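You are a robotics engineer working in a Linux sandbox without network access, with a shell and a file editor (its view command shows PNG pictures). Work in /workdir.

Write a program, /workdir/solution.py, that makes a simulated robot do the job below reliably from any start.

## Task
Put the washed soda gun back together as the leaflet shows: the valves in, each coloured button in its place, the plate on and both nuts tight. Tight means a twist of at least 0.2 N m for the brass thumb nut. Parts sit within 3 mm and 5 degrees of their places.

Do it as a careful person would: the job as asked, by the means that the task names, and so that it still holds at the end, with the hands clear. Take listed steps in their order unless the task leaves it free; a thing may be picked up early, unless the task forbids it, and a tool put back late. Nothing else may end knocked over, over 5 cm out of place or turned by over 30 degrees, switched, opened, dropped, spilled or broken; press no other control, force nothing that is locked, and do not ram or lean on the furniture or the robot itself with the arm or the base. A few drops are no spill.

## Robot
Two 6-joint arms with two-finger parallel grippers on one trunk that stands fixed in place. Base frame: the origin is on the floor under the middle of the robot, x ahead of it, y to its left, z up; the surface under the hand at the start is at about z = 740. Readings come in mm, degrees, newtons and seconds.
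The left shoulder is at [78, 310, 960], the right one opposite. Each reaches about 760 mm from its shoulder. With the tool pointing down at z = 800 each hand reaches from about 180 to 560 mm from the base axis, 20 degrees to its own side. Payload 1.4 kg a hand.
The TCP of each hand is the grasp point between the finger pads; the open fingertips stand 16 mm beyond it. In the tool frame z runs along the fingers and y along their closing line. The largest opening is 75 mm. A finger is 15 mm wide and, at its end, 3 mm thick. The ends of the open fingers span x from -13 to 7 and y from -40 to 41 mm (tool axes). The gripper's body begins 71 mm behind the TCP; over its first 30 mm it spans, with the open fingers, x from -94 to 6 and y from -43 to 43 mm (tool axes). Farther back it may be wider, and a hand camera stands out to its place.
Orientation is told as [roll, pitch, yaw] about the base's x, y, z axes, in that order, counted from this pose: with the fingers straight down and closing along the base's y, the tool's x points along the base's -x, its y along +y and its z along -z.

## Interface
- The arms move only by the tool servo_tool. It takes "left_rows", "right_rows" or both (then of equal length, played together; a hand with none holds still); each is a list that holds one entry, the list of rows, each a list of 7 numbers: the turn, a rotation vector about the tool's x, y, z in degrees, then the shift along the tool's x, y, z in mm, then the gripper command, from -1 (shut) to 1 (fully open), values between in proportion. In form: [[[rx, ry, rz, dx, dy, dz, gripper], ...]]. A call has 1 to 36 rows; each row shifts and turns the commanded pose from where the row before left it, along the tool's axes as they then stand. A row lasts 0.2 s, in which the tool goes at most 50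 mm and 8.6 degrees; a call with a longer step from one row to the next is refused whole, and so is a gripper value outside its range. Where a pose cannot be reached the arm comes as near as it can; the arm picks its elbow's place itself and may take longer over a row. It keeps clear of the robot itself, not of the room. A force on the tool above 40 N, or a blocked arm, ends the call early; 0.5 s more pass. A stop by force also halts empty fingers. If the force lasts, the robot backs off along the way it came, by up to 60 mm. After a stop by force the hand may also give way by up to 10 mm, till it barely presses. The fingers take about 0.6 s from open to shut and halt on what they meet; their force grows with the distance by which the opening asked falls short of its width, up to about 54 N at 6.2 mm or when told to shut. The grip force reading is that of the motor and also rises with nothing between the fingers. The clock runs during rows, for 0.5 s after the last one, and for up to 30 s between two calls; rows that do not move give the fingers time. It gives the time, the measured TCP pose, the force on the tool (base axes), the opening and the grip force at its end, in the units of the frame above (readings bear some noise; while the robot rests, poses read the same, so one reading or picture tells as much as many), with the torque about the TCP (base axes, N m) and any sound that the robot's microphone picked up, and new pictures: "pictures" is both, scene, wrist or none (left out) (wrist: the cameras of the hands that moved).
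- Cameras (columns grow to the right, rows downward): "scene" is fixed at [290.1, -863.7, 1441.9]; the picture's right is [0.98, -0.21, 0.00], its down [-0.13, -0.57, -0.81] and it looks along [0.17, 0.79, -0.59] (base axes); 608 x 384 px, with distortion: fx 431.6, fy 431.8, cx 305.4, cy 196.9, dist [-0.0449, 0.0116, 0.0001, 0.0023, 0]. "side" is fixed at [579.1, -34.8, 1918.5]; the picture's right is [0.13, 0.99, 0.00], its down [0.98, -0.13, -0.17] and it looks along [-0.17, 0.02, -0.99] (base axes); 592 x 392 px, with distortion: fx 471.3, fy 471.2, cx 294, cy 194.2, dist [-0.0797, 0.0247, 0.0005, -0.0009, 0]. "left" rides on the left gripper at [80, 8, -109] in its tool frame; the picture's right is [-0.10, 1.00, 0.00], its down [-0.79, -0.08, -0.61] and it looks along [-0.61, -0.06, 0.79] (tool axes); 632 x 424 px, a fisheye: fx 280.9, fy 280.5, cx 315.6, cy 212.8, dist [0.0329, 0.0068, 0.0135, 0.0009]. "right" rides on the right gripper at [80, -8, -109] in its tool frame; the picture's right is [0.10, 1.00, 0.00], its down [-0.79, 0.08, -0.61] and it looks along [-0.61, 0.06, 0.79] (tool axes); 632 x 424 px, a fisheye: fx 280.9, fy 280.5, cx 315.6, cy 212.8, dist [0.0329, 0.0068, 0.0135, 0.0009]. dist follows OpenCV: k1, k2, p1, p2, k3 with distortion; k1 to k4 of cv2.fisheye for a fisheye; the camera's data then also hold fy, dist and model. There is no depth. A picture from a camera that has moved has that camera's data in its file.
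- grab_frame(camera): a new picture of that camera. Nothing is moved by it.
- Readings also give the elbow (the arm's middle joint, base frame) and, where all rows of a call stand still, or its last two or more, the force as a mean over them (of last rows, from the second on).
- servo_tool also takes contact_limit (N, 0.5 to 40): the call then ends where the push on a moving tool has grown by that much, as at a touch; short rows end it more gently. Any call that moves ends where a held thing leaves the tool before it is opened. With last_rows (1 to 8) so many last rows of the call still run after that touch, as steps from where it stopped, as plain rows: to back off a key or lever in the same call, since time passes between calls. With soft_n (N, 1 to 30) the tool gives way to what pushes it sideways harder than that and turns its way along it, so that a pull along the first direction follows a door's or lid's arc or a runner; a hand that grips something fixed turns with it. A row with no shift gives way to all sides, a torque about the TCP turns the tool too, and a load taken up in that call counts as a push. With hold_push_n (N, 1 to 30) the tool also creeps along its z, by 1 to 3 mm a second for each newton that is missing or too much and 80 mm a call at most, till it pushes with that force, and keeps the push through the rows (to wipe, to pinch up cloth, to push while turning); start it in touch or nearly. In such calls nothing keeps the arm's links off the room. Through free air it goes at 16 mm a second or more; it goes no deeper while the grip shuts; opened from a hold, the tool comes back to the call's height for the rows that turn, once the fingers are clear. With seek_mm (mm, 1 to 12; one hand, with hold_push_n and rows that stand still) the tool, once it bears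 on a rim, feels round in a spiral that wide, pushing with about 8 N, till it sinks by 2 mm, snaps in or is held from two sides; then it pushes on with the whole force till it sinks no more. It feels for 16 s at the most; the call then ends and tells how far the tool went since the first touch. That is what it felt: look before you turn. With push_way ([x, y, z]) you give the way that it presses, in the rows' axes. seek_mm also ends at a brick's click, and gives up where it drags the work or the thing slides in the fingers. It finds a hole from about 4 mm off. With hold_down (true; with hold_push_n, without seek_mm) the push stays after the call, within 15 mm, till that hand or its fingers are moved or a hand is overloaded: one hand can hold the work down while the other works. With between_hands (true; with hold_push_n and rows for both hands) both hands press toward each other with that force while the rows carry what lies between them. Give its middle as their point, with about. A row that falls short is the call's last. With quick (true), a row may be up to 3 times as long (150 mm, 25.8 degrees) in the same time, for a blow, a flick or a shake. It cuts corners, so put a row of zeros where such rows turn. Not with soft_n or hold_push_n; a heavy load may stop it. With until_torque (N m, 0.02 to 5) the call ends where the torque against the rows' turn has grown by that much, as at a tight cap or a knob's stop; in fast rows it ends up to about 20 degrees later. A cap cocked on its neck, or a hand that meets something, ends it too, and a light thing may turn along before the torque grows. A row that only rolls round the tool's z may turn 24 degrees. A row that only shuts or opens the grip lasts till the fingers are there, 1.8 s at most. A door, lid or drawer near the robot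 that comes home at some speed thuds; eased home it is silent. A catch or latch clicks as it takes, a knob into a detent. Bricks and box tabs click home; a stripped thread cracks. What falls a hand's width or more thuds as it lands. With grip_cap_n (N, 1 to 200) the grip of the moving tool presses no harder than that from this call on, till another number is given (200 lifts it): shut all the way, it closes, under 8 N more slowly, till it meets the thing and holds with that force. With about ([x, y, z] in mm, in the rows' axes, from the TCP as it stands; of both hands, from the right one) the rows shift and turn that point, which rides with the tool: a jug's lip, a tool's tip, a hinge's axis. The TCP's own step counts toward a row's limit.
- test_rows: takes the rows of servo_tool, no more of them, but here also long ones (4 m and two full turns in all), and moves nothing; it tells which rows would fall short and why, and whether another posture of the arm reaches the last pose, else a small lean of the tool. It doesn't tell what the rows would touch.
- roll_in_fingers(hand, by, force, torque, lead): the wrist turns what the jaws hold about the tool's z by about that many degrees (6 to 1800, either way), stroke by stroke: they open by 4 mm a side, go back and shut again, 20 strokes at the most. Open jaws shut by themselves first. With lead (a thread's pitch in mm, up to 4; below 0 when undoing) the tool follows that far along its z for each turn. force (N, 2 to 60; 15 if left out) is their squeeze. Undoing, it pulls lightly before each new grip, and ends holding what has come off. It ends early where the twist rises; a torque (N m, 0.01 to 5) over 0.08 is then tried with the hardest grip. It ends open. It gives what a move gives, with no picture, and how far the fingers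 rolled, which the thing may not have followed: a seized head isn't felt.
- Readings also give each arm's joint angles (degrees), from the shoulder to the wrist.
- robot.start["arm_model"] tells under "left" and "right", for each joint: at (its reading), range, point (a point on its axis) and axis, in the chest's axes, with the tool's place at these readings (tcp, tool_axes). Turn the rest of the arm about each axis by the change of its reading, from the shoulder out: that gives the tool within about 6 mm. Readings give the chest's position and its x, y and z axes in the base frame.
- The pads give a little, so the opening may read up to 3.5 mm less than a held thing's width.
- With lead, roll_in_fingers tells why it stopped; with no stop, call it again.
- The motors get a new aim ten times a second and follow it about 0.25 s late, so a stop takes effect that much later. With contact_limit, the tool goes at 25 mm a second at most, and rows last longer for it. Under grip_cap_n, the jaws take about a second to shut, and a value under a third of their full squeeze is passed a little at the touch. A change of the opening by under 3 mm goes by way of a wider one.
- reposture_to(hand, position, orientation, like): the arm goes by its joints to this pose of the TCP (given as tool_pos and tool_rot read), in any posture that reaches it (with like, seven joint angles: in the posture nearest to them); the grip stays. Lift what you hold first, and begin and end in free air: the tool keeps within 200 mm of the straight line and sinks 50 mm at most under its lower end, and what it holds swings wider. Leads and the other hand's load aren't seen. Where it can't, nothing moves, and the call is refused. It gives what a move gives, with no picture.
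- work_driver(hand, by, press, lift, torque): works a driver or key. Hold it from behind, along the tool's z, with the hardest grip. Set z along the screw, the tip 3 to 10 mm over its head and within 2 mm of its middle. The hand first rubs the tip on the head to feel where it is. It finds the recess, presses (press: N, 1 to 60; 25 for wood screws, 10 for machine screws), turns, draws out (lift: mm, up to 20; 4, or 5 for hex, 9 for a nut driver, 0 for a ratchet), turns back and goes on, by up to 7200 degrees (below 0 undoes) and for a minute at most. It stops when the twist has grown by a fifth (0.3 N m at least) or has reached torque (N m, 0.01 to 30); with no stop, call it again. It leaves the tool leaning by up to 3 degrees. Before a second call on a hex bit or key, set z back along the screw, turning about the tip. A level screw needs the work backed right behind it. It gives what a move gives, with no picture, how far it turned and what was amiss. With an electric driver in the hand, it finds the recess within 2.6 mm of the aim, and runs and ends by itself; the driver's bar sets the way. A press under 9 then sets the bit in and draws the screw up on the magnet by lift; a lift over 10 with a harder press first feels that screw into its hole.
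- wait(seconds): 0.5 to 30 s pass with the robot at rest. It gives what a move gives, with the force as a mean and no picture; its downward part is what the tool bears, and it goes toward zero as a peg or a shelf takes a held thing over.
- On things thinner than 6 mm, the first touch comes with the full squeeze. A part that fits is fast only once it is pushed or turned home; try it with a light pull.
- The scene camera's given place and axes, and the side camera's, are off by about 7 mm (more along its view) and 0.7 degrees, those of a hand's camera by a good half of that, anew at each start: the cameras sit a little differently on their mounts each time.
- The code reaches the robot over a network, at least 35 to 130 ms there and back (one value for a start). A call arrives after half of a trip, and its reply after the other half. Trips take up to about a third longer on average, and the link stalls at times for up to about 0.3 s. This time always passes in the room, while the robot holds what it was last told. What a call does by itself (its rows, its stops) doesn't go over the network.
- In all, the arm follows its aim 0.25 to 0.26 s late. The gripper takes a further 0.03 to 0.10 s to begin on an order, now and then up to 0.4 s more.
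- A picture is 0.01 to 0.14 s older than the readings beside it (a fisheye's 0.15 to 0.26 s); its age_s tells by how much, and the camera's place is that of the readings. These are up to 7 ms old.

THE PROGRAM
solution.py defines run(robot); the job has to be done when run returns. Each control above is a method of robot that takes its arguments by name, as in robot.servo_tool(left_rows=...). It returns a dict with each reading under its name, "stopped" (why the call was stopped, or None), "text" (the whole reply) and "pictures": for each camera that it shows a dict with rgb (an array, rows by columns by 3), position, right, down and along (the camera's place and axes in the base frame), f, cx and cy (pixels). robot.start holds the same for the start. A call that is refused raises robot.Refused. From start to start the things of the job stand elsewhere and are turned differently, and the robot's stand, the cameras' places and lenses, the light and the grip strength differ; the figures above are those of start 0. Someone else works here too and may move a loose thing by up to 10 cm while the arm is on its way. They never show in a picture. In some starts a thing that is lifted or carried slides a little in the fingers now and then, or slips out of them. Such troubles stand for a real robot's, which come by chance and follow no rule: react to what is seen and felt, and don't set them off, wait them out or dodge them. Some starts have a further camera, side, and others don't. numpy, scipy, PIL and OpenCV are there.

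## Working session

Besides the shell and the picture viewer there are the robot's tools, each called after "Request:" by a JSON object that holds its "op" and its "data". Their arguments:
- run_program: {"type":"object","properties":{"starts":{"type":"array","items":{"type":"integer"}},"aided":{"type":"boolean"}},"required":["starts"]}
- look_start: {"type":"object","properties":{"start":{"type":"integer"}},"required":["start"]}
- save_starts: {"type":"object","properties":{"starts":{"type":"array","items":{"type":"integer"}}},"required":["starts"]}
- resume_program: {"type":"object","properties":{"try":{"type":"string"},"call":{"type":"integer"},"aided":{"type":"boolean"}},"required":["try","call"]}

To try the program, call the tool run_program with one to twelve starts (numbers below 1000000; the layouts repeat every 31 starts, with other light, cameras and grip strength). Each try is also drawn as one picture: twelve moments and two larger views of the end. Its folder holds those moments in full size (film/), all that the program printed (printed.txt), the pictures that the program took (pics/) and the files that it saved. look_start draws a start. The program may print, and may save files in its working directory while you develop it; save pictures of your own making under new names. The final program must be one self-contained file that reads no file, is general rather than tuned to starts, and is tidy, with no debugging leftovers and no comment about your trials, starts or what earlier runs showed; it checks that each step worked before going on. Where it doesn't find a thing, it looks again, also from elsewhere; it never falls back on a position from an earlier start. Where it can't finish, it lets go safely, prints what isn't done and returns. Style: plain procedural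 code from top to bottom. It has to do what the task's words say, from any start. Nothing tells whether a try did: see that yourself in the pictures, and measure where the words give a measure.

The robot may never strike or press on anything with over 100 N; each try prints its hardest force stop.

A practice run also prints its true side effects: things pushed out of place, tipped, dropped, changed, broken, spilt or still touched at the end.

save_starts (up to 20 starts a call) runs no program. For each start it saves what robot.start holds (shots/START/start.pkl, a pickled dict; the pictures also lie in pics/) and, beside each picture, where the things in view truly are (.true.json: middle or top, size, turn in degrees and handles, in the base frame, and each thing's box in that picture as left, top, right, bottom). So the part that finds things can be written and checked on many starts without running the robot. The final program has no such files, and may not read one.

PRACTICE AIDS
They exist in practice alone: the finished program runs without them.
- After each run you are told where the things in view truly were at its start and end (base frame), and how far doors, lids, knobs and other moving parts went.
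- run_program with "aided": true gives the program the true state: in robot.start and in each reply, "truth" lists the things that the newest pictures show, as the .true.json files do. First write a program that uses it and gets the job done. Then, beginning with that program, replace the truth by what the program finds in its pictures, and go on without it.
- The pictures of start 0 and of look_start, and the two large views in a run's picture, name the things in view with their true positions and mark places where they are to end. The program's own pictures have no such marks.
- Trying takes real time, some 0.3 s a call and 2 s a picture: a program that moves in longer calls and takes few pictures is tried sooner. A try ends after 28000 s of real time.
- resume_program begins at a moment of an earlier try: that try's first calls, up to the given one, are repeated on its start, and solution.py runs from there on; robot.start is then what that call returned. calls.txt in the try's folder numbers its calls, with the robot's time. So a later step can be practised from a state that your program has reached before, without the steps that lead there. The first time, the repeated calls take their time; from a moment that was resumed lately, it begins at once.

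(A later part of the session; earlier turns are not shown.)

```bash
cd /workdir; cat src/b_vision.py
```

```text
# ---------------------------------------------------------------- pictures

def new_view(hand, reply):
    picture = reply['pictures'][hand]
    view = dict(hand=hand, joints=read_joints(reply, hand), play=np.zeros(6), width=reply[hand + '_width'],
                rgb=picture['rgb'], focal=np.array([picture['f'], picture['fy']]),
                centre=np.array([picture['cx'], picture['cy']]), lens=np.array(picture['dist']))
    usual = np.median(picture['rgb'][:300:4, 80:-80:4], axis=(0, 1)) + 10
    view['level'], view['balance'] = usual.mean(), (usual.mean() / usual).astype(np.float32)
    aim(view)
    return view


def aim(view):
    """Sets a view's hand and camera by the calibration as it stands."""
    hand = view['hand']
    view['p'], view['R'] = tool_pose(hand, view['joints'] + job.offsets[hand] + view['play'])
    view['eye'], view['axes'] = place_on(view, job.mount[hand]['p']), view['R'] @ job.mount[hand]['R']


def lens_bend(view, angle):
    k, square = view['lens'], angle * angle
    return 1 + square * (k[0] + square * (k[1] + square * (k[2] + square * k[3])))


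def project(view, points):
    local = (points - view['eye']) @ view['axes']
    off = np.hypot(local[..., 0], local[..., 1]) + 1e-9
    angle = np.arctan2(off, local[..., 2])
    return local[..., :2] * (angle * lens_bend(view, angle) / off)[..., None] * view['focal'] + view['centre']


def sample(image, pixels):
    flat = np.zeros((-(-pixels[..., 0].size // 1000) * 1000 + 1000, 2), np.float32)
    flat[:pixels[..., 0].size] = pixels.reshape(-1, 2)
    found = cv2.remap(image, flat.reshape(-1, 1000, 2), None, cv2.INTER_LINEAR)
    return found.reshape(len(flat), -1)[:pixels[..., 0].size].reshape(pixels.shape[:-1] + image.shape[2:])


def smoothed(view, blur=0.6):
    return cv2.GaussianBlur(view['rgb'] * view['balance'], (0, 0), blur)


def finger_corners(width, side):
    z, back, inner, outer = FINGER.T
    return np.vstack([np.c_[x, side * (width / 2 + y), z] for x in (FINGER_FRONT + 0 * z, back) for y in (inner, outer)])


def open_area(view, margin=3):
    """Mask of the pixels that show neither the hand nor the rim of the lens."""
    mask = np.zeros(view['rgb'].shape[:2], np.uint8)
    cv2.circle(mask, tuple(int(c) for c in view['centre']), int(1.1 * view['focal'][0]), 1, -1)
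    palm = np.array([(x, y, z) for x in (-94, 8) for y in (-40, 0, 40) for z in (-66, -95)], float)
    for corners in (palm, finger_corners(view['width'], 1), finger_corners(view['width'], -1)):
        for part in (corners[corners[:, 2] >= -20], corners[corners[:, 2] <= -20]):
            if len(part):
                cv2.fillConvexPoly(mask, cv2.convexHull(project(view, place_on(view, part)).round().astype(np.int32)), 0)
    return cv2.erode(mask, np.ones((2 * margin + 1,) * 2, np.uint8), borderValue=0)


def in_sight(view, area, points, things):
    seen = np.ones(len(points), bool) if area is None else sample(area, project(view, points)) > 0
    sight = unit(points - view['eye'])
    for thing in things:
        middle = thing['p'] - view['eye']
        near = seen & (middle @ middle - np.maximum(sight @ middle, 0) ** 2 < RADIUS[thing['kind']] ** 2)
        if near.any():
            seen[near] = ~hidden_by(thing, points[near], view['eye'])
    return seen


# ---------------------------------------------------------------- the edges that things show
# An edge point is a row: place, direction, weight, shade. Seen from outside, the picture is
# brighter to the left of the direction for shade 1 and darker for -1; 0 leaves it open.

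def polyline(corners, step, weight=1.0, shade=0):
    rows = []
    for a, b in zip(corners, corners[1:]):
        a, b = np.array(a, float), np.array(b, float)
        count = max(1, round(length(b - a) / step))
        rows += [np.r_[a + (b - a) * (k + 0.5) / count, unit(b - a), weight, shade] for k in range(count)]
    return np.array(rows)


def rim(middle, radius, step, weight=1.0, shade=0):
    count = max(8, int(2 * np.pi * radius / step))
    angle, zero = np.arange(count) * 2 * np.pi / count, np.zeros(count)
    cos, sin = np.cos(angle), np.sin(angle)
    return np.c_[middle + radius * np.c_[cos, sin, zero], -sin, cos, zero, zero + weight, zero + shade]


def top_outline(solid, step, weight=1.0, shade=0):
    x, y, _, z, half_x, half_y, radius = solid
    corners = [(x + sx * (half_x - radius) + radius * np.cos(a), y + sy * (half_y - radius) + radius * np.sin(a), z)
               for k, (sx, sy) in enumerate([(1, 1), (-1, 1), (-1, -1), (1, -1)]) for a in (k + np.arange(3) / 2) * np.pi / 2]
    return polyline(corners + corners[:1], step, weight, shade)


def flanks(solid, eye, step, weight):
    """The two sides of a round prism as they are seen from the eye."""
    x, y, bottom, top, radius = solid[:5]
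    side = unit(np.array([y - eye[1], eye[0] - x, 0])) * radius
    steep = max(0.2, length(unit(eye - [x, y, top])[:2]))
    heights = np.arange(bottom + 0.7, top - 0.5, step / steep)
    return np.vstack([np.c_[[x, y, 0] + s * side + np.outer(heights, Z), np.tile(np.r_[Z, weight, 0], (len(heights), 1))]
                      for s in (-1, 1)])


def fixed_edges():
    side = [(x, -y, 0) for x, y in GUN_SIDE] + [(x, y, 0) for x, y in GUN_SIDE[::-1]]
    edges = {kind: [rim(z * Z, r, 1.3, weight) for r, z, weight in rims] for kind, rims in RIMS.items()}
    edges['plate'] = ([rim(p + 2.5 * Z, 9.15, 3) for p in PORTS] + [rim(p + 2.5 * Z, 3.5, 2) for p in STUDS]
                      + [top_outline(SOLIDS['plate'][0], 4, 0.5)])
    edges['board'] = ([top_outline(SOLIDS['board'][0], 8, 0.7, 1), top_outline(SOLIDS['board'][1], 8, 0.3, 1)]
                      + [rim(p, 4.5, 3, 1, -1) for p in RACK_HOLES])
    edges['gun'] = ([rim(p, 4.3, 2, 1, -1) for p in PORTS] + [rim(p, 6.25, 2.5, 1, 1) for p in PORTS]
                    + [polyline(side + side[:1], 5, 0.3, -1)])
    edges['leaflet'] = [top_outline(SOLIDS['leaflet'][0], 10)]
    return {kind: np.vstack(rows) for kind, rows in edges.items()}


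EDGES = fixed_edges()


def edges_of(thing, view):
    """Edge points of a thing and of what is seated on it, in the base frame."""
    kind, eye = thing['kind'], (view['eye'] - thing['p']) @ thing['R']
    if kind == 'fingers':
        rows = []
        for side in (1, -1):
            front, outer, back, _ = finger_corners(view['width'], side).reshape(4, -1, 3)
            rows.append(polyline([*outer[3:], front[-1]], 1.5, 1, -side))
            if view['width'] > 30:
                rows.append(polyline([front[-1], *back[:2:-1]], 1.5, 0.5, -side))
        rows = np.vstack(rows)
        rows[:, :3] -= job.mount[view['hand']]['p']
    else:
        round_ones = SOLIDS[kind] if kind in RIMS else SOLIDS[kind][6:8]
        rows = np.vstack([EDGES[kind]] + [flanks(solid, eye, 1.3, 1.3) for solid in round_ones if solid[3] - solid[2] > 3])
    rows = np.c_[place_on(thing, rows[:, :3]), rows[:, 3:6] @ thing['R'].T, rows[:, 6:]]
    return np.vstack([rows] + [edges_of(rider, view) for rider in thing['riders']])


def in_picture(view, rows):
    """Pixels of edge points, and their normals, which point to the left of the edge."""
    pixels = project(view, rows[..., :3])
    along = unit(project(view, rows[..., :3] + 0.05 * rows[..., 3:6]) - pixels)
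    return pixels, np.stack([along[..., 1], -along[..., 0]], -1)


def tint_of(kind, coarse):
    """The mix of colours in which a thing's shaded edges stand out; from afar the board is told by its blue alone."""
    return np.array([0.58] * 3 if kind != 'board' else [-1, 0, 1] if coarse else [-0.6, 0.2, 0.8], np.float32)


def nearest_edges(image, pixels, normals, shade, tint, reach):
    """How far along its normal each point is from an edge of the picture, and how clear that edge is."""
    steps = np.arange(-np.ceil(reach) - 2, np.ceil(reach) + 3)
    along = normals[:, ::-1] * [1, -1]
    strip = sample(image, pixels[:, None] + steps[:, None] * normals[:, None] + np.multiply.outer([-1, 0, 1], along)[:, :, None])
    slope = (strip[:, :, 2:] - strip[:, :, :-2]).mean(0) / 2
    askew = length(strip[2, :, 1:-1] - strip[0, :, 1:-1]) / 2
    strength = np.where(shade[:, None] == 0, length(slope), np.maximum(shade[:, None] * (slope @ tint), 0))
    clear = (strength ** 2 / (strength ** 2 + 2 * askew ** 2 + 20))[:, 1:-1]
    before, here, after = strength[:, :-2], strength[:, 1:-1], strength[:, 2:]
    offset = steps[2:-2] + np.clip(0.5 * (before - after) / np.minimum(before - 2 * here + after, -1e-6), -0.5, 0.5)
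    merit = (here >= before) * (here >= after) * clear * here ** 0.3 * np.exp(-0.7 * (offset / reach) ** 2)
    best = np.arange(len(pixels)), merit.argmax(1)
    return offset[best], clear[best] * (merit[best] > 0)


def camera_motion(view):
    """How the camera shifts and turns for one degree of each joint."""
    columns = []
    for step in np.eye(6) * 0.01:
        moved = dict(view, play=view['play'] + step)
        aim(moved)
        columns.append(np.r_[moved['eye'] - view['eye'], turn_of(moved['axes'] @ view['axes'].T)] / 0.01)
    return np.array(columns).T


def adjust(views, things, doubts, reaches, others=(), calibrate=False, axes=np.eye(3)):
    """Moves things till their edges lie on those of the pictures; returns for each the share that does.

    doubts tells how far each thing may be off, as three shifts along and three turns about the axes.
    With calibrate, the arms' joint offsets and each view's joint play are found along with them.
    """
    doubt, moved = list(np.broadcast_to(doubts, (len(things), 6))), [np.zeros(6)] * len(things)
    hands = sorted({view['hand'] for view in views})
    if calibrate:
        doubt += [[0.5, 1, 1, 2, 1.5, 2]] * len(hands) + [[0.12, 0.15, 0.15, 0.2, 0.2, 0.2]] * len(views)
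        moved += [job.offsets[hand] for hand in hands] + [view['play'] for view in views]
    stiff, moved = np.ravel(doubt) ** -2.0, np.ravel(moved)
    blockers = [one for thing in [*things, *others] for one in [thing] + thing['riders'] if one['kind'] in SOLIDS]
    sights = []
    for i, view in enumerate(views):
        area = open_area(view, 2) if blockers else np.ones(view['rgb'].shape[:2], np.uint8)
        for k, thing in enumerate(things):
            rows = edges_of(thing, view)
            rows = rows[in_sight(view, area, rows[:, :3], blockers)]
            rows[:, 6] *= np.minimum(1, 170 / length(rows[:, :3] - view['eye']))
            if len(rows):
                sights.append((i, k, (rows[:, :3] - thing['p']) @ thing['R'], rows[:, 3:6] @ thing['R'], rows[:, 6:]))
    motions = [camera_motion(view) for view in views] if calibrate else None
    for reach in reaches:
        normal_matrix, pull = np.diag(stiff), -stiff * moved
        matched, offered, shown = np.zeros(len(things)), np.zeros(len(things)), None
        for i, k, local, way, rest in sights:
            view, thing = views[i], things[k]
            if shown != i:
                shown, image = i, smoothed(view, max(0.6, reach / 10))
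            points = place_on(thing, local)
            pixels, normals = in_picture(view, np.c_[points, way @ thing['R'].T])
            miss, clear = nearest_edges(image, pixels, normals, rest[:, 1], tint_of(thing['kind'], reach > 8), reach)
            slope = ((project(view, points + 0.01 * np.eye(3)[:, None]) - pixels) * normals).sum(-1).T / 0.01
            jacobian, blocks = np.c_[slope @ axes, np.radians(np.cross(points - thing['p'], slope)) @ axes], [k]
            if calibrate:
                by_joint = -np.c_[slope, np.radians(np.cross(points - view['eye'], slope))] @ motions[i]
                jacobian = np.c_[jacobian, by_joint, by_joint]
                blocks += [len(things) + hands.index(view['hand']), len(things) + len(hands) + i]
            weight = rest[:, 0] * clear / (1 + (miss / (0.4 * reach)) ** 2) / max(1.2, 0.8 * reach) ** 2
            index = np.ravel(6 * np.array(blocks)[:, None] + np.arange(6))
            normal_matrix[np.ix_(index, index)] += jacobian.T @ (jacobian * weight[:, None])
            pull[index] += jacobian.T @ (weight * miss)
            matched[k] += rest[:, 0] @ (clear * np.exp(-0.5 * miss ** 2))
            offered[k] += rest[:, 0].sum()
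        step = np.linalg.solve(normal_matrix, pull)
        moved = moved + step
        for thing, change in zip(things, step.reshape(-1, 6)):
            shift_thing(thing, axes @ change[:3], turn(axes @ change[3:]))
        if calibrate:
            found = moved.reshape(-1, 6)[len(things):]
            job.offsets.update(zip(hands, found))
            for view, play in zip(views, found[len(hands):]):
                view['play'] = play
                aim(view)
    return matched / (offered + 3)


def find_mount(hand, views):
    """Corrects the camera's place on the hand by where its pictures show the fingers."""
    mount = job.mount[hand]
    fingers = new_thing('fingers', mount['p'], np.eye(3))
    adjust([dict(view, eye=mount['p'], axes=mount['R']) for view in views], [fingers],
           [4, 4, 4, 0.3, 0.3, 0.3], (20, 14, 9, 6, 4, 3, 2, 1.5, 1.5))
    job.mount[hand] = dict(p=mount['p'] + (mount['p'] - fingers['p']) @ fingers['R'], R=fingers['R'].T @ mount['R'])
    for view in views:
        aim(view)


def locate(kind, views, height, cell):
    """Searches the whole table for a flat thing whose top is at this height; it may come out end for end."""
    xs, ys = [start + cell * np.arange(cv2.getOptimalDFTSize(int(span / cell))) for start, span in ((80, 760), (-560, 1120))]
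    grid = np.stack([*np.meshgrid(xs, ys), np.full((len(ys), len(xs)), height)], -1)
    rows = EDGES[kind]
    power = 1 if rows[:, 7].any() else 2
    field, count = 0, 0.3
    for view in views:
        pixels = project(view, grid)
        weight = cv2.erode(sample(open_area(view), pixels), np.ones((5, 5), np.uint8))
        weight = weight * np.minimum(1, 300 / length(grid - view['eye'])) ** 2
        plan = cv2.GaussianBlur(sample(smoothed(view, cell / 3) @ tint_of(kind, True), pixels), (0, 0), 0.8)
        slope = cv2.Sobel(plan, -1, 1, 0) + 1j * cv2.Sobel(plan, -1, 0, 1)
        field, count = field + weight * (slope / np.sqrt(np.abs(slope) ** 2 + 40 ** 2)) ** power, count + weight
    spectrum = fft2((field / count).astype(np.complex64))
    best = -np.inf, None
    for yaw in np.arange(-180, 0, 1.2 * cell if kind != 'board' else 2):
        R = about(Z, yaw)
        column, row = np.rint(rows[:, :3] @ R.T / cell)[:, :2].astype(int).T
        left = 1j * (rows[:, 3:6] @ R.T @ [1, 1j, 0])
        pattern = np.zeros(spectrum.shape, np.complex64)
        np.add.at(pattern, (row, column), (left * rows[:, 7] if power == 1 else left ** 2) * rows[:, 6])
        scores = ifft2(spectrum * fft2(pattern).conj()).real
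        if scores.max() > best[0]:
            best = scores.max(), new_thing(kind, grid.reshape(-1, 3)[scores.argmax()] - SOLIDS[kind][0, 3] * Z, R)
    return best[1]


def right_way_round(views, thing, doubt, reaches, others=()):
    """Fits a thing as it is and end for end; returns the better of the two and its share of matched edges."""
    both = [new_thing(thing['kind'], thing['p'], thing['R'] @ about(Z, angle)) for angle in (0, 180)]
    shares = [adjust(views, [one], doubt, reaches, others)[0] for one in both]
    return both[int(np.argmax(shares))], max(shares)


def find_board(hand, views):
    """Finds the board together with the arm's joint offsets, trying several guesses of the wrist's."""
    best = 0, None
    for flex, side in ((0, 0), (4, 0), (-4, 0), (0, 4), (0, -4), (7, 0), (-7, 0)):
        job.offsets[hand] = np.array([0.0, 0, 0, flex, side, 0])
        for view in views:
            view['play'] = np.zeros(6)
            aim(view)
        board = locate('board', views, BOARD, 8)
        adjust(views, [board], [30, 30, 0.1, 0.05, 0.05, 8], (30, 25, 20, 14, 10), calibrate=True)
        share = adjust(views, [board], [30, 30, 0.1, 0.05, 0.05, 8], (7, 5, 4, 3, 2), calibrate=True)[0]
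        if share > best[0]:
            best = share, board, job.offsets[hand], [view['play'] for view in views]
        if share > 0.55:
            break
    share, board, job.offsets[hand], plays = best
    for view, play in zip(views, plays):
        view['play'] = play
        aim(view)
    return board, share
```

```bash
cd /workdir; cat src/c_parts.py
```

```text
# ---------------------------------------------------------------- finding the small parts

LYING_TILT = {'valve': 84, 'button': 96, 'nut': 90}
SURE, FAINT = 0.42, 0.3


def find_leaflet(views):
    """Fits the leaflet, which stands behind the board's right half and leans back."""
    guesses = [new_thing('leaflet', place_on(job.board, [x, 270, 120]), job.board['R'] @ about(X, 61)) for x in (265, 310, 355, 400)]
    shares = [adjust(views, [one], [40, 40, 2, 2, 2, 8], (28, 20, 12, 7, 4, 2.5), [job.gun])[0] for one in guesses]
    return guesses[int(np.argmax(shares))]


def study(view):
    """Adds to a view the maps by which small parts are told: edge directions, cornerness and colour."""
    image = np.sqrt(smoothed(view) + 10) * 16
    slope = cv2.Scharr(image, -1, 1, 0) / 32 + 1j * cv2.Scharr(image, -1, 0, 1) / 32
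    direction, energy = (slope ** 2).sum(2), (np.abs(slope) ** 2).sum(2)
    maps = np.dstack([direction.real, direction.imag, energy]).astype(np.float32)
    wide = cv2.GaussianBlur(maps, (0, 0), 3.5)
    corner = np.log1p(np.maximum(0.47 * wide[..., 2] - length(wide[..., :2]) / 2, 0) / 6)
    rgb = smoothed(view)
    vivid = np.clip((1 - (rgb.min(2) + 12) / (rgb.max(2) + 12) - 0.25) / 0.2, 0, 1)
    area = open_area(view)[..., None]
    direction = np.dstack([maps[..., :2] / (maps[..., 2:] + 30) * area, area])
    return {**view, 'wide area': open_area(view, 7), 'direction': direction, 'corner': corner, 'vivid': vivid}


def part_at(kind, spot, axis, ground):
    return new_thing(kind, [spot[0], spot[1], ground + resting_height(kind, axis)], swing(Z, axis))


def axes_at(tilt, step):
    return about(Z, np.arange(0, 360, step)) @ about(Y, tilt) @ Z


def inner_points(part):
    """Points inside a part, wide enough apart to tell the colour of most of its picture."""
    return place_on(part, [(0.5 * solid[4] * x, 0.5 * solid[4] * y, z) for solid in SOLIDS[part['kind']]
                           for z in np.arange(solid[2] + 2.5, solid[3] - 2, 3.5) for x, y in ((1, 0), (0, 1), (-1, 0), (0, -1))])


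def likeness(views, part, shifts, others):
    """How well the pictures show the part at each of these shifts from its place."""
    total, count = 0, 0.05
    for view in views:
        rows = edges_of(part, view)
        rows = rows[~hidden_by(part, rows[:, :3], view['eye'])]
        weights = rows[:, 6] / rows[:, 6].sum() * in_sight(view, None, rows[:, :3], others)
        pixels, normals = in_picture(view, rows)
        moves = (project(view, part['p'] + shifts) - project(view, part['p']))[:, None]
        wanted = np.c_[normals[:, 0] ** 2 - normals[:, 1] ** 2, 2 * normals[:, 0] * normals[:, 1]] * weights[:, None]
        found = sample(view['direction'], pixels + moves)
        seen = found[..., 2] @ weights
        vivid = sample(view['vivid'], project(view, inner_points(part)) + moves).mean(1)
        amiss = vivid if part['kind'] == 'valve' else 1 - vivid
        near = min(1, 200 / length(part['p'] - view['eye'])) ** 3
        total = total + near * (found[..., :2].reshape(len(shifts), -1) @ wanted.ravel() - 0.3 * amiss * seen)
        count = count + near * (0.75 * seen + 0.25)
    return total / count


def best_match(views, guesses, span, step, others=(), plane=(X, Y)):
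    """The best of these guesses, shifted in the plane to where it scores highest."""
    steps = np.arange(-span, span + 0.01, step)
    shifts = np.stack(np.meshgrid(steps, steps), -1).reshape(-1, 2) @ plane
    scores = np.array([likeness(views, part, shifts, others) for part in guesses])
    k, shift = np.unravel_index(scores.argmax(), scores.shape)
    return dict(guesses[k], p=guesses[k]['p'] + shifts[shift], score=scores[k, shift])


def tilt_of(part):
    return angle_between(part['R'][:, 2], Z)


def polish(views, part, others):
    """Fits a part that rests on something closely, and scores it anew."""
    loose = 0.2 if abs(tilt_of(part) - 90) > 85 else 4
    adjust(views, [part], [2.5, 2.5, 0.6 + loose / 8, loose, loose, 10], (2.5, 2, 1.5), others)
    return dict(part, score=best_match(views, [part], 0.6, 0.6, others)['score'])


def identify(views, spot, kinds, span):
    """The small part, in the pose, that explains the pictures of this spot best."""
    others = [thing for thing in (job.board, job.gun, job.plate) if distance_to(thing, spot + 3 * Z) < 60]
    ground = spot[2] - 10
    found = [best_match(views, [part_at(kind, spot, Z, ground)], span, 1.5, others) for kind in kinds]
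    best = polish(views, max(found, key=lambda part: part['score']), others)
    if best['score'] > SURE + 0.1:
        return best
    kinds = [kind for kind in kinds if (kind == 'valve') == (best['kind'] == 'valve')]
    for leaning in (False, True):
        if leaning and (best['score'] > SURE or abs(distance_to(job.board, np.r_[spot[:2], BOARD - 5])) > 20):
            break
        for kind in kinds:
            rings = [axes_at(tilt, 30) for tilt in (35, 60, 130)] if leaning else [[-Z], axes_at(LYING_TILT[kind], 20)]
            for axes in rings:
                guesses = [part_at(kind, spot, axis, TABLE if leaning else ground) for axis in axes]
                other = best_match(views, guesses, span, 2, others)
                if other['score'] > best['score'] - 0.12:
                    other = polish(views, other, others)
                    best = other if other['score'] > best['score'] + 0.02 else best
    return best


def sight_weights(view, points):
    """How well a view shows each of these points: 0 if hidden, 1 from close by."""
    seen = in_sight(view, view['wide area'], points, [job.gun, job.leaflet])
    return seen * np.minimum(1, 200 / length(points - view['eye'])) ** 2


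def clearest(views, point, count=3):
    weights = np.array([sight_weights(view, point[None])[0] for view in views])
    return [views[k] for k in np.argsort(-weights)[:count] if weights[k] > 0.4 * weights.max()]


def table_grid(cell):
    """Points 10 mm over the table and over all that is low on it, as far round the board as a part may get."""
    xs, ys = np.meshgrid(np.arange(-480, 480, cell), np.arange(-200, 330, cell))
    points = place_on(job.board, np.stack([xs, ys, 0 * xs + 30], -1))
    points[..., 2] = ground_at(points) + 10
    return points


def may_hold_part(points):
    """Rules out the gun, the plate, the rack and what is beyond the table's edge."""
    local = (points - job.board['p']) @ job.board['R']
    rack = (np.abs(local[:, :2] - SOLIDS['board'][1, :2]) < SOLIDS['board'][1, 4:6] + 3).all(1)
    return ~rack & (local[:, 1] > -195) & (distance_to(job.plate, points) > 12) & (distance_to(job.gun, points) > 11)


def likely_spots(views):
    """Places where all views that see them show something small, the clearest first."""
    grid = table_grid(3.0)
    coarse, total, count = grid[::2, ::2], 0, 0.15
    for view in views:
        weight = cv2.resize(sight_weights(view, coarse.reshape(-1, 3)).reshape(coarse.shape[:2]), grid.shape[1::-1])
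        total, count = total + weight * sample(view['corner'], project(view, grid)), count + weight
    vote = (total / count).astype(np.float32)
    peaks = (vote == cv2.dilate(vote, np.ones((5, 5), np.uint8))) & (vote > 1.5)
    spots = grid[peaks][np.argsort(-vote[peaks])]
    return spots[may_hold_part(spots)]


def colour_of(views, part):
    """A button's colour, as logarithms: red over green, green over blue, and brightness against the table."""
    found = []
    for view in views:
        rgb = sample(view['rgb'], project(view, inner_points(part))) * view['balance'] + 8
        rgb = np.log(np.median(rgb[np.argsort(rgb.min(1) / rgb.max(1))[:len(rgb) * 2 // 3]], axis=0))
        found.append([rgb[0] - rgb[1], rgb[1] - rgb[2], rgb.max() - np.log(view['level'])])
    return np.mean(found, axis=0)
```

```bash
cd /workdir; cat src/d_motion.py
```

```text
# ---------------------------------------------------------------- moving the arms

# Friction holds each joint this far behind its command; a small swing to one side first makes that repeatable.
PLAY = np.array([0.2, 0.6, 0.45, 0.35, 0.4, 0.3])
UNSTICK = np.array([0.7, 0, 0, 0, 1.5, 1.5])
PARKED = {'left': np.array([30.0, 5, 90, 82, 0, 0]), 'right': np.array([-30.0, 5, 90, 82, 0, 0])}
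ROBOT = new_thing('robot', 900 * Z, np.eye(3))
RISE = 30.0


def hand_balls(hand, width):
    """The hand as balls in its tool frame: middle, radius and the margin that each should keep."""
    heights = np.array([16.5, 11, 5, -2, -10, -20, -32, -46, -60])
    back, inner, outer = [np.interp(heights, FINGER[:, 0], FINGER[:, k]) for k in (1, 2, 3)]
    balls = [(x, side * (width / 2 + y), z, 0, 1.5 + 0.3 * (16.5 - z))
             for z, far, *ys in zip(heights, back, inner, outer) for side in (1, -1)
             for x in np.linspace(far, FINGER_FRONT, 3) for y in (ys if z > 0 else ys[1:])]
    balls += [(x, y, -86, 15, 22) for x in (-79, -43, -7) for y in (-32, 0, 32)]
    balls += [(-44, 0, z, 36, 22) for z in (-125, -166)]
    return np.array(balls + [(40, 0, -112, 16, 22), (86, 8 if hand == 'left' else -8, -117, 24, 22)])


def obstacles(without=()):
    things = [ROBOT, job.board, job.leaflet, job.gun, *job.gun['riders'], *job.loose]
    return [thing for thing in things if not any(thing is one for one in without)]


def crowding(balls, p, R, things, floor=TABLE):
    """How hemmed in the hand is at these poses: 0 in the open, 1 where it touches."""
    points = p[:, None] + balls[:, :3] @ R.swapaxes(1, 2)
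    gaps = points[..., 2] - floor
    for thing in things:
        near = length(points - thing['p']) < RADIUS[thing['kind']] + balls[:, 3:].sum(1)
        wary = 4 * any(thing is part for part in job.loose)
        gaps[near] = np.minimum(gaps[near], distance_to(thing, points[near]) - wary)
    return np.maximum(1 - (gaps - balls[:, 3]) / balls[:, 4], 0).max(1)


def joints_of(hand):
    return read_joints(job.reply, hand) + job.offsets[hand]


def commanded(hand):
    return job.command[hand] + job.offsets[hand]


def joints_for(hand, p, R, force=None, at=(0, 0, 0)):
    """Joint angles for a pose; with a force, those at which the soft joints exert it there at a point of the tool."""
    joints = joints_at(hand, p, R)[0]
    if force is None:
        return joints
    nearby, axes = tool_pose(hand, joints + 0.1 * np.eye(6))
    levers = (nearby + axes @ at - p - R @ at) / np.radians(0.1) / 1000
    return joints + levers @ force / STIFFNESS


def rows_through(hand, corners):
    steps = [corners[0]]
    for a, b in zip(corners, corners[1:]):
        p, R = tool_pose(hand, np.linspace(a, b, 11))
        pace = max(length(np.diff(p, axis=0)).max() / 40, length(turn_of(R[:-1].swapaxes(1, 2) @ R[1:])).max() / 8)
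        steps += list(np.linspace(a, b, int(10 * pace) + 2)[1:])
    p, R = tool_pose(hand, np.array(steps))
    back = R[:-1].swapaxes(1, 2)
    return np.c_[turn_of(back @ R[1:]), rotated(back, np.diff(p, axis=0)), np.full(len(back), job.width[hand] / 37.5 - 1)]


def follow(hand, path, width=None, picture=False, **limits):
    """Takes the arm through these joint angles; returns a view from where it ends if asked to."""
    job.width[hand] = job.width[hand] if width is None else float(np.clip(width, 0, 75))
    corners = np.vstack([commanded(hand), *path, *path[-1:] * picture]) - job.offsets[hand]
    rows = rows_through(hand, corners).tolist()
    for first in range(0, len(rows), 36):
        pictures = 'wrist' if picture and first + 36 >= len(rows) else 'none'
        job.reply = job.robot.servo_tool(**{hand + '_rows': [rows[first:first + 36]]}, pictures=pictures, **limits)
        stopped = job.reply['stopped'] or next((key for key in job.reply if 'out of reach' in key), None)
        said(hand, corners[-1], len(rows), stopped)  #DEV
        if stopped:
            job.command[hand] = read_joints(job.reply, hand)
            raise Trouble(stopped)
    job.command[hand] = corners[-1]
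    return new_view(hand, job.reply) if picture else None


def set_opening(hand, width):
    follow(hand, [commanded(hand)] * 2, width)


def route(hand, goal):
    """The way to these joint angles that keeps best clear of everything, the load included."""
    balls = hand_balls(hand, job.width[hand])
    if job.held:
        ends = SOLIDS[job.held['kind']][:, 4].max() * np.array([-X, 0 * X, X])
        balls = np.vstack([balls, np.c_[place_on(job.grip, ends), [[30 if job.held is job.plate else 15, 0]] * 3]])
    balls[:, 4] = 35
    things, start, best = obstacles(), commanded(hand), (np.inf, None)
    higher = [[end - [0, rise, 0, 0, 0, 0] for rise in (0, 8, 18)] + [np.r_[end[0], PARKED[hand][1:4], end[4:]]]
              for end in (start, goal)]

    def cost(a, b):
        steps = np.linspace(a, b, int(np.abs(b - a)[:3].max() / 1.5 + np.abs(b - a)[3:].max() / 6) + 2)
        p, R = tool_pose(hand, steps)
        return (0.02 + crowding(balls, p, R, things, BOARD + 25) ** 4)[1:].sum()

    for first in higher[0]:
        for second in higher[1]:
            total = cost(start, first) + cost(second, goal)
            total += cost(first, second) if total < best[0] else 0
            best = (total, [first, second, goal]) if total < best[0] else best
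    return best[1]


def park(hand):
    if np.abs(commanded(hand) - PARKED[hand]).max() > 8:
        follow(hand, route(hand, PARKED[hand]))


def travel(hand, p, R, width=None):
    """Brings the hand to a pose in free air, with the other one out of its way; returns the view from there."""
    park(HANDS[1 - HANDS.index(hand)])
    return follow(hand, route(hand, joints_for(hand, p, R)), width, picture=True)


def line(hand, a, b, R, step, force=None, at=(0, 0, 0)):
    return [joints_for(hand, p, R, force, at) for p in np.linspace(a, b, int(length(b - a) / step) + 2)[1:]]


def descent(hand, p, R, rise=RISE):
    """A way down to a pose from above, with the commands set ahead by what friction takes off them."""
    top, rest = joints_for(hand, p + rise * Z, R), line(hand, p + rise * Z, p, R, 7.6)
    ahead = PLAY * np.where(UNSTICK > 0, -1, np.clip(rest[-1] - top, -1, 1)) + job.lag[hand]
    return [joints + ahead for joints in [top + UNSTICK] * 2 + [top] * 2 + rest]


def lower(hand, p, R, leeway=1.5, rise=RISE):
    """Comes down to a pose in free air, anew till the arm is within the leeway of its height."""
    for _ in range(5):
        follow(hand, descent(hand, p, R, rise))
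        miss, lag = p - tool_pose(hand, joints_of(hand))[0], joints_for(hand, p, R) - joints_of(hand)
        trace('lower miss', miss, 'lag', lag, 'had', job.lag[hand], 'dir', (joints_for(hand, p, R) - joints_for(hand, p + rise * Z, R))[1:4])  #DEV
        job.lag[hand] = job.lag[hand] + np.clip(0.7 * lag, -0.6, 0.6)
        if abs(miss[2]) < leeway and length(miss[:2]) < leeway + 1:
            break


def look(hand):
    return follow(hand, [commanded(hand)], picture=True)


def lift(hand, height):
    """Goes straight up from where the hand is; returns the view from there."""
    p, R = tool_pose(hand, joints_of(hand))
    return follow(hand, line(hand, p, p + height * Z, R, 10), picture=True)


def look_at(point, distance, earlier=()):
    """Takes a picture of a point from about this far, and from another side than the earlier ones."""
    best = np.inf, None
    heading, lean, up, far = combinations(np.arange(-120, 121, 20), (-15, 5, 25), (0, 18), distance * np.array([1, 1.25, 1.6]))
    R = attitude(heading, lean)
    sight = rotated(R, about(Y, up - 18) @ Z)
    eyes = point - far[:, None] * sight
    cost = 2 * far / distance + ((angle_between(sight, -Z) - 38) / 30) ** 2 + up / 90
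    cost += 9 * np.any([hidden_by(thing, eyes, point + offset) for thing in (job.gun, job.leaflet)
                        for offset in (-6 * Z, 12 * X, -12 * X, 12 * Y, -12 * Y)], axis=0)
    for view in earlier:
        cost += 1.5 * np.exp(-(angle_between(sight, point - view['eye']) / 25) ** 2)
    for hand in HANDS:
        p = eyes - R @ job.mount[hand]['p']
        joints, room = joints_at(hand, p, R)
        total = np.where(room > 8, cost + np.abs(joints - commanded(hand)).max(1) / 150, np.inf)
        balls = hand_balls(hand, 8)
        balls[:, 4] = 30
        total[room > 8] += 30 * crowding(balls, p[room > 8], R[room > 8], obstacles(), BOARD + 15) ** 2
        best = (total.min(), (hand, p[total.argmin()], R[total.argmin()])) if total.min() < best[0] else best
    return travel(*best[1], 8) if best[0] < 22 else None
```

```bash
cd /workdir; cat src/e_plan.py
```

```text
# ---------------------------------------------------------------- planning grips

# Where each thing is gripped: height on its axis, how far the fingertips pass that, and its width there.
HOLDS = {'valve': (9.5, 3.5, 12), 'button': (3, 5, 17), 'nut': (5, 6, 25), 'plate': (0, 4, 58)}
FLANGE_HOLD, STUD_HOLD = (-7.7, 5, 21), (16, 8, 6)
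# Height of each part's middle over the gun's top when it is put on, and how far it slides in on the way there.
SEATS = {'valve': (-1, 14.5), 'button': (11, 10), 'plate': (6.5, 19), 'nut': (26, 8)}
# How far from upright each part may be let go and still stand.
STEADY = {'valve': 3, 'button': 18, 'nut': 7, 'plate': 3}
LEANS = np.arange(-40, 51, 5.0)


def pad_point(lean, depth):
    """The point amid the pads that is this much higher than their lowest corner."""
    down = about(Y, lean) @ Z
    tip = np.multiply.outer(1.5 + lean / 10, X) + 16.5 * Z
    lowest = np.maximum(down @ [FINGER_FRONT, 0, 16.5], down @ [-3.5, 0, 16.5])
    return tip + (lowest - (tip * down).sum(-1) - depth)[..., None] * down


def pose_costs(hand, p, R, width, things):
    """How awkward each of these poses is to come down to; infinite where it cannot be done."""
    room = np.minimum(joints_at(hand, p, R)[1], joints_at(hand, p + RISE * Z, R)[1])
    costs, fine = np.full(len(p), np.inf), np.flatnonzero(room > 2)
    balls = hand_balls(hand, width)
    for rise in (0, RISE / 2, RISE):
        crowd = crowding(balls, p[fine] + rise * Z, R[fine], things)
        costs[fine] = np.where(crowd < 0.72, (costs[fine] if rise else 8 / room[fine]) + crowd ** 2, np.inf)
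        fine = fine[crowd < 0.72]
    return costs


def grip_poses(part, heading, lean):
    """For hands that point these ways: the tool's poses, the part's axis once the jaws have squared it, and its width."""
    kind, R = part['kind'], attitude(heading, lean)
    height, depth, width = FLANGE_HOLD if kind == 'button' and tilt_of(part) > 135 else HOLDS[kind]
    axis = part['R'][:, 2] @ R
    endwise = np.abs(axis[..., 1:2]) > 0.8
    contact = part['p'] + height * part['R'][:, 2] * ~endwise
    depth = np.minimum(depth, contact[..., 2] - ground_at(part['p']) - 1.8) if kind != 'plate' else depth
    squared = unit(axis * np.where(endwise, Y, X + Z))
    width = np.where(endwise[..., 0], np.ptp(SOLIDS[kind][:, 2:4]), width)
    return contact - rotated(R, pad_point(lean, depth)), R, squared, width


def ways_to_hold(hand, part, things):
    """All grips that this hand can take on a loose part, the handiest first."""
    plate = part['kind'] == 'plate'
    heading, lean = combinations(bearing(part['R'][:, 0 if plate else 2]) + np.arange(0, 360, 180 if plate else 10), LEANS)
    p, R, axis, width = grip_poses(part, heading, lean)
    askew = angle_between(rotated(R, axis), part['R'][:, 2])
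    opening = np.minimum(width + 12 + askew / 2, 75)
    costs = np.full(len(p), np.inf)
    for wide in np.unique(np.ceil(opening[askew < 22] / 4) * 4):
        alike = (askew < 22) & (np.ceil(opening / 4) * 4 == wide)
        costs[alike] = pose_costs(hand, p[alike], R[alike], wide, things)
    costs += (askew / 12) ** 2 + (joints_at(hand, p, R)[0][:, 5] / 90) ** 2 + np.abs(axis[:, 1])
    return [dict(hand=hand, heading=heading[k], lean=lean[k], p=p[k], R=R[k], axis=axis[k], width=width[k],
                 opening=opening[k], middle=(part['p'] - p[k]) @ R[k], cost=costs[k])
            for k in np.argsort(costs) if costs[k] < np.inf]


def distinct_grips(part):
    """The handiest grip of each hand for each way in which the part can sit in the fingers."""
    grips = {}
    for hand in HANDS:
        for grip in ways_to_hold(hand, part, obstacles([part])):
            along = grip['R'][:, 0] @ part['R'][:, 2] > 0 and tilt_of(part) > 15
            grips.setdefault((hand, grip['lean'], along, round(grip['axis'][1])), grip)
    return list(grips.values())


def seat_of(kind, local):
    return new_thing(kind, place_on(job.gun, local + SEATS[kind][0] * Z), job.gun['R'])


def ways_to_seat(grip, part, seat):
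    """Tool axes that bring a gripped part to its seat on the gun, with their costs."""
    lean = np.degrees(np.arctan2(-grip['axis'][0], -grip['axis'][2]))
    if abs(grip['axis'][1]) > 0.5 or not -20 <= lean <= 32:
        return np.eye(3)[None], np.array([np.inf])
    R = seat['R'] @ attitude(np.arange(0, 360, 180 if part['kind'] == 'plate' else 10), lean)
    p = seat['p'] - R @ grip['middle']
    costs = pose_costs(grip['hand'], p, R, grip['width'] + 5, obstacles([part]))
    return R, costs + ((lean - 8) / 14) ** 2 + (joints_at(grip['hand'], p, R)[0][:, 5] / 90) ** 2


def plan_seating(part, seat):
    """The best way to take a part straight to its seat, as its cost, the grip and the tool's axes there."""
    best = np.inf, None, None
    for grip in distinct_grips(part):
        R, costs = ways_to_seat(grip, part, seat)
        if grip['cost'] + costs.min() < best[0]:
            best = grip['cost'] + costs.min(), grip, R[costs.argmin()]
    return best


def from_shoulders(points):
    return np.array([length((points - SHOULDER[hand])[..., :2]) for hand in HANDS])


def free_spots(part, shunned):
    """Places to set a part down, with their costs: flat, in the open and near a hand that also reaches the gun."""
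    x, y = combinations(np.arange(300, 520, 20.0), np.arange(-420, 420, 20.0))
    spots, size = np.c_[x, y, 0 * x + 780], RADIUS[part['kind']]
    grounds = np.array([ground_at(spots + (size + 12) * way) for way in axes_at(90, 45)])
    spots[:, 2] = ground_at(spots)
    gaps = [distance_to(one, spots + 10 * Z) for one in job.loose if one is not part]
    gaps += [distance_to(gun, spots + 10 * Z) - 45 for gun in [job.gun, *shunned]]
    gap = np.min(gaps, axis=0) - size
    reach = np.maximum(from_shoulders(spots) - 430, 0) + np.maximum(330 - from_shoulders(spots), 0)
    reach += 2 * np.maximum(from_shoulders(job.gun['p']) - 530, 0)[:, None] * (not shunned)
    costs = (reach.min(0) / 40) ** 2 + np.maximum(70 - gap, 0) / 20 + np.maximum(360 - x, 0) / 30 + 2 * (spots[:, 2] < BOARD - 3)
    fine = (np.abs(grounds - spots[:, 2]).max(0) < 1) & (spots[:, 2] < BOARD + 3) & (gap > 15)
    fine &= (((spots - job.board['p']) @ job.board['R'])[:, 1] > -150) & (distance_to(job.board, spots) < 60)
    return spots[fine], costs[fine]


def can_be_raised(part, middles, axes):
    """Tells for places of a lying part whether a hand can take it so that it stands up when the hand leans the other way."""
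    both = attitude(bearing(axes) + 180, 45), attitude(bearing(axes), -40)
    return np.any([pose_costs(hand, middles + 11 * Z, R, 40, obstacles([part])) < 2.5 for hand in HANDS for R in both], axis=0)


def way_to_set_down(grip, part, upright, spots, spot_costs):
    """How to set a gripped part down on its foot or its side: cost, grip, tool axes and the part as it is left."""
    kind, hand = part['kind'], grip['hand']
    tilts = angle_between(attitude(0, LEANS) @ grip['axis'], Z)
    amiss = tilts / STEADY[kind] if upright else np.abs(tilts - LYING_TILT[kind]) / 28
    merit = 2 * amiss + (LEANS / 70) ** 2
    if amiss[merit.argmin()] > 1:
        return np.inf, None
    handy = np.argsort(spot_costs + np.maximum(from_shoulders(spots)[HANDS.index(hand)] - 430, 0) / 40)[:80:3]
    k, heading = combinations(handy, np.arange(-120, 121, 20))
    R = attitude(heading, LEANS[merit.argmin()] + 0 * heading)
    axes = R @ grip['axis']
    middles = spots[k] + resting_height(kind, axes[0]) * Z
    p = middles - R @ grip['middle']
    costs = pose_costs(hand, p + Z, R, grip['width'] + 14, obstacles([part]))
    costs += grip['cost'] + merit.min() + spot_costs[k] + (joints_at(hand, p, R)[0][:, 5] / 90) ** 2
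    costs += 0 if upright else np.where(can_be_raised(part, middles, axes), 0, 20 if tilt_of(part) > 135 else np.inf)
    best = costs.argmin()
    return costs[best], (grip, R[best], new_thing(kind, middles[best], swing(Z, axes[best])))


def plan_relay(part, shunned=()):
    """The best way to stand a part on a free spot or, failing that, to lay it there so that it can then be stood up."""
    spots, best = free_spots(part, shunned), (np.inf, None)
    grips = sorted(distinct_grips(part), key=lambda grip: grip['cost']) if len(spots[0]) else []
    for upright in (True, False) if tilt_of(part) > 15 else (True,):
        for grip in grips:
            if grip['cost'] < best[0]:
                best = min(best, way_to_set_down(grip, part, upright, *spots), key=lambda way: way[0])
        if best[1]:
            trace('relay cost', best[0])  #DEV
            break
    return best[1]


# ---------------------------------------------------------------- planning where the gun goes
# The gun is too heavy to carry. Eased up by one stud it trails after the hand like a cart; places
# and directions on the table are complex numbers here.

TRAIL = {0: 140.0, 1: -70.0}


def flat(points):
    return points[..., 0] + 1j * points[..., 1]


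def gap_to_gun(centre, way, points):
    """How far points on the table are from the gun's foot, for each of its poses."""
    local = (points - centre[..., None]) / way[..., None]
    return np.hypot(np.maximum(np.abs(local.real - 25) - 123, 0), np.maximum(np.abs(local.imag) - 45, 0))


def trailed(stud, pulls):
    """The gun's places and directions after each 10 mm by which a stud is drawn these ways."""
    start, end = flat(place_on(job.gun, [STUDS[stud], TRAIL[stud] * X]))
    centres, ways = [], []
    for step in range(25):
        head = start + 10 * step * pulls
        way = (end - head) / np.abs(end - head) * np.sign(TRAIL[stud])
        end = head + way * (TRAIL[stud] - STUDS[stud, 0])
        centres, ways = centres + [head - way * STUDS[stud, 0]], ways + [way]
    return np.array(centres), np.array(ways)


def corridors(part):
    """Some ways to a part as if the gun were not there, each as the low balls of the hand: places and radii."""
    grips = [grip for hand in HANDS for grip in ways_to_hold(hand, part, obstacles([part, job.gun, *job.gun['riders']]))]
    found = []
    for grip in grips[::len(grips) // 12 + 1]:
        balls = hand_balls(grip['hand'], grip['opening'])[::-1]
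        balls = np.vstack([balls[:13], balls[13::6]])
        low = place_on(grip, balls[:, :3])[:, 2] - balls[:, 3] < GUN_TOP + 25
        found.append((flat(place_on(grip, balls[low, :3])), balls[low, 3]))
    return found


def gun_costs(centre, way, ways_in, plate_hands):
    """How unhandy the gun is at these poses for the hands, and how many of the ways to each part it bars."""
    reach = np.array([np.abs(centre - flat(SHOULDER[hand])) for hand in HANDS])
    for_plate = np.max([joints_at(hand, np.stack([centre.real, centre.imag, 0 * way.real + GUN_TOP + 50], -1),
                                  attitude(np.angle(way, deg=True) + flip, 15))[1] for hand in plate_hands for flip in (0, 180)], axis=0)
    cost = np.maximum(reach.min(0) - 470, 0) / 8 + np.maximum(reach.max(0) - 500, 0) / 25 + np.maximum(20 - for_plate, 0) / 2.5
    corners = centre[..., None] + way[..., None] * np.array([-98 + 45j, -98 - 45j, 148 + 45j, 148 - 45j])
    on_board = (corners - flat(job.board['p'])) / flat(job.board['R'][:, 0])
    cost += 0.5 * (on_board.imag.max(-1) > 160) + 9 * (on_board.imag.min(-1) < -150) + np.maximum(420 - centre.real, 0) / 10
    barred = [np.all([(gap_to_gun(centre, way, places) - radii).min(-1) < 10 for places, radii in ways], axis=0)
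              if ways else centre != centre for ways in ways_in]
    return cost, np.stack(barred, -1)


def grips_on_stud(stud, shift):
    """The best hand and tool axes to draw a stud this far, with their cost."""
    heading, lean = combinations(np.arange(-90, 91, 15), np.arange(10, 51, 10.0))
    R, best = attitude(heading, lean), (np.inf, None, None)
    p = place_on(job.gun, STUDS[stud] + STUD_HOLD[0] * Z) - rotated(R, pad_point(lean, STUD_HOLD[1]))
    for hand in HANDS:
        costs = pose_costs(hand, p, R, 22, obstacles()) + (lean / 30) ** 2 + (joints_at(hand, p, R)[0][:, 5] / 50) ** 2
        costs[np.minimum(joints_at(hand, p + shift, R)[1], joints_at(hand, p + 2 * RISE * Z, R)[1]) < 8] = np.inf
        best = (costs.min(), hand, (heading[costs.argmin()], lean[costs.argmin()])) if costs.min() < best[0] else best
    return best


def plan_drag(insist=False):
    """The pull that makes the gun handiest, if one is worth it: stud, shift, the gun's poses and the parts in its way."""
    parts = [part for part in job.loose if part is not job.plate]
    ways_in = [corridors(part) for part in parts]
    plate_hands = [hand for hand in HANDS if any(job.plate is one for one in job.loose)
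                   and any(0 <= grip['lean'] <= 25 for grip in ways_to_hold(hand, job.plate, [ROBOT, job.board]))] or HANDS
    fixed = [place_on(job.board, top_outline(solid, 15)[:, :3]) for solid in SOLIDS['board'][1:]]
    fixed += [place_on(part, top_outline(SOLIDS['plate'][0], 15)[:, :3]) for part in job.loose if part is job.plate]
    pulls, options = np.exp(1j * np.radians(np.arange(0, 360, 15))), []
    for stud in (0, 1):
        centre, way = trailed(stud, pulls)
        cost, barred = gun_costs(centre, way, ways_in, plate_hands)
        gaps = gap_to_gun(centre, way, flat(np.array([part['p'] for part in parts]))) - [RADIUS[part['kind']] for part in parts]
        swept = np.logical_or.accumulate(gaps < np.minimum(gaps[0, 0] - 3, 15))
        now = cost[0, 0] + 8 * barred[0, 0].sum()
        cost += 8 * (barred & ~swept).sum(-1) + 0.7 * swept.sum(-1) + 1.5 + 0.7 * stud + np.arange(25)[:, None] / 25
        gaps = gap_to_gun(centre, way, flat(np.vstack(fixed)))
        cost[np.logical_or.accumulate((gaps < np.minimum(gaps[0, 0] - 1, 18)).any(-1)) | (swept & barred[0, 0]).any(-1)] = np.inf
        cost[:2] = cost[:, (pulls / way[0]).real * np.sign(TRAIL[stud]) > 0.3] = np.inf
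        options += [(cost[k, i], stud, 10 * k * np.array([pulls[i].real, pulls[i].imag, 0]), centre[:k + 1, i], way[:k + 1, i], swept[k, i])
                    for k, i in zip(*np.nonzero(cost < now + 3 * insist))]
    trace('gun cost', now, 'barred', barred[0, 0].sum(), 'options', len(options))  #DEV
    for cost, stud, shift, centres, ways, swept in sorted(options, key=lambda option: option[0])[:150]:
        if grips_on_stud(stud, shift)[0] < np.inf:
            poses = [new_thing('gun', [c.real, c.imag, GUN_TOP], about(Z, np.angle(w, deg=True))) for c, w in zip(centres, ways)]
            trace('drag', cost, stud, shift, 'to', poses[-1]['p'], bearing(poses[-1]['R'][:, 0]), 'blockers', swept.sum())  #DEV
            return stud, shift, poses[::-2], [part for part, hit in zip(parts, swept) if hit]
    return None
```

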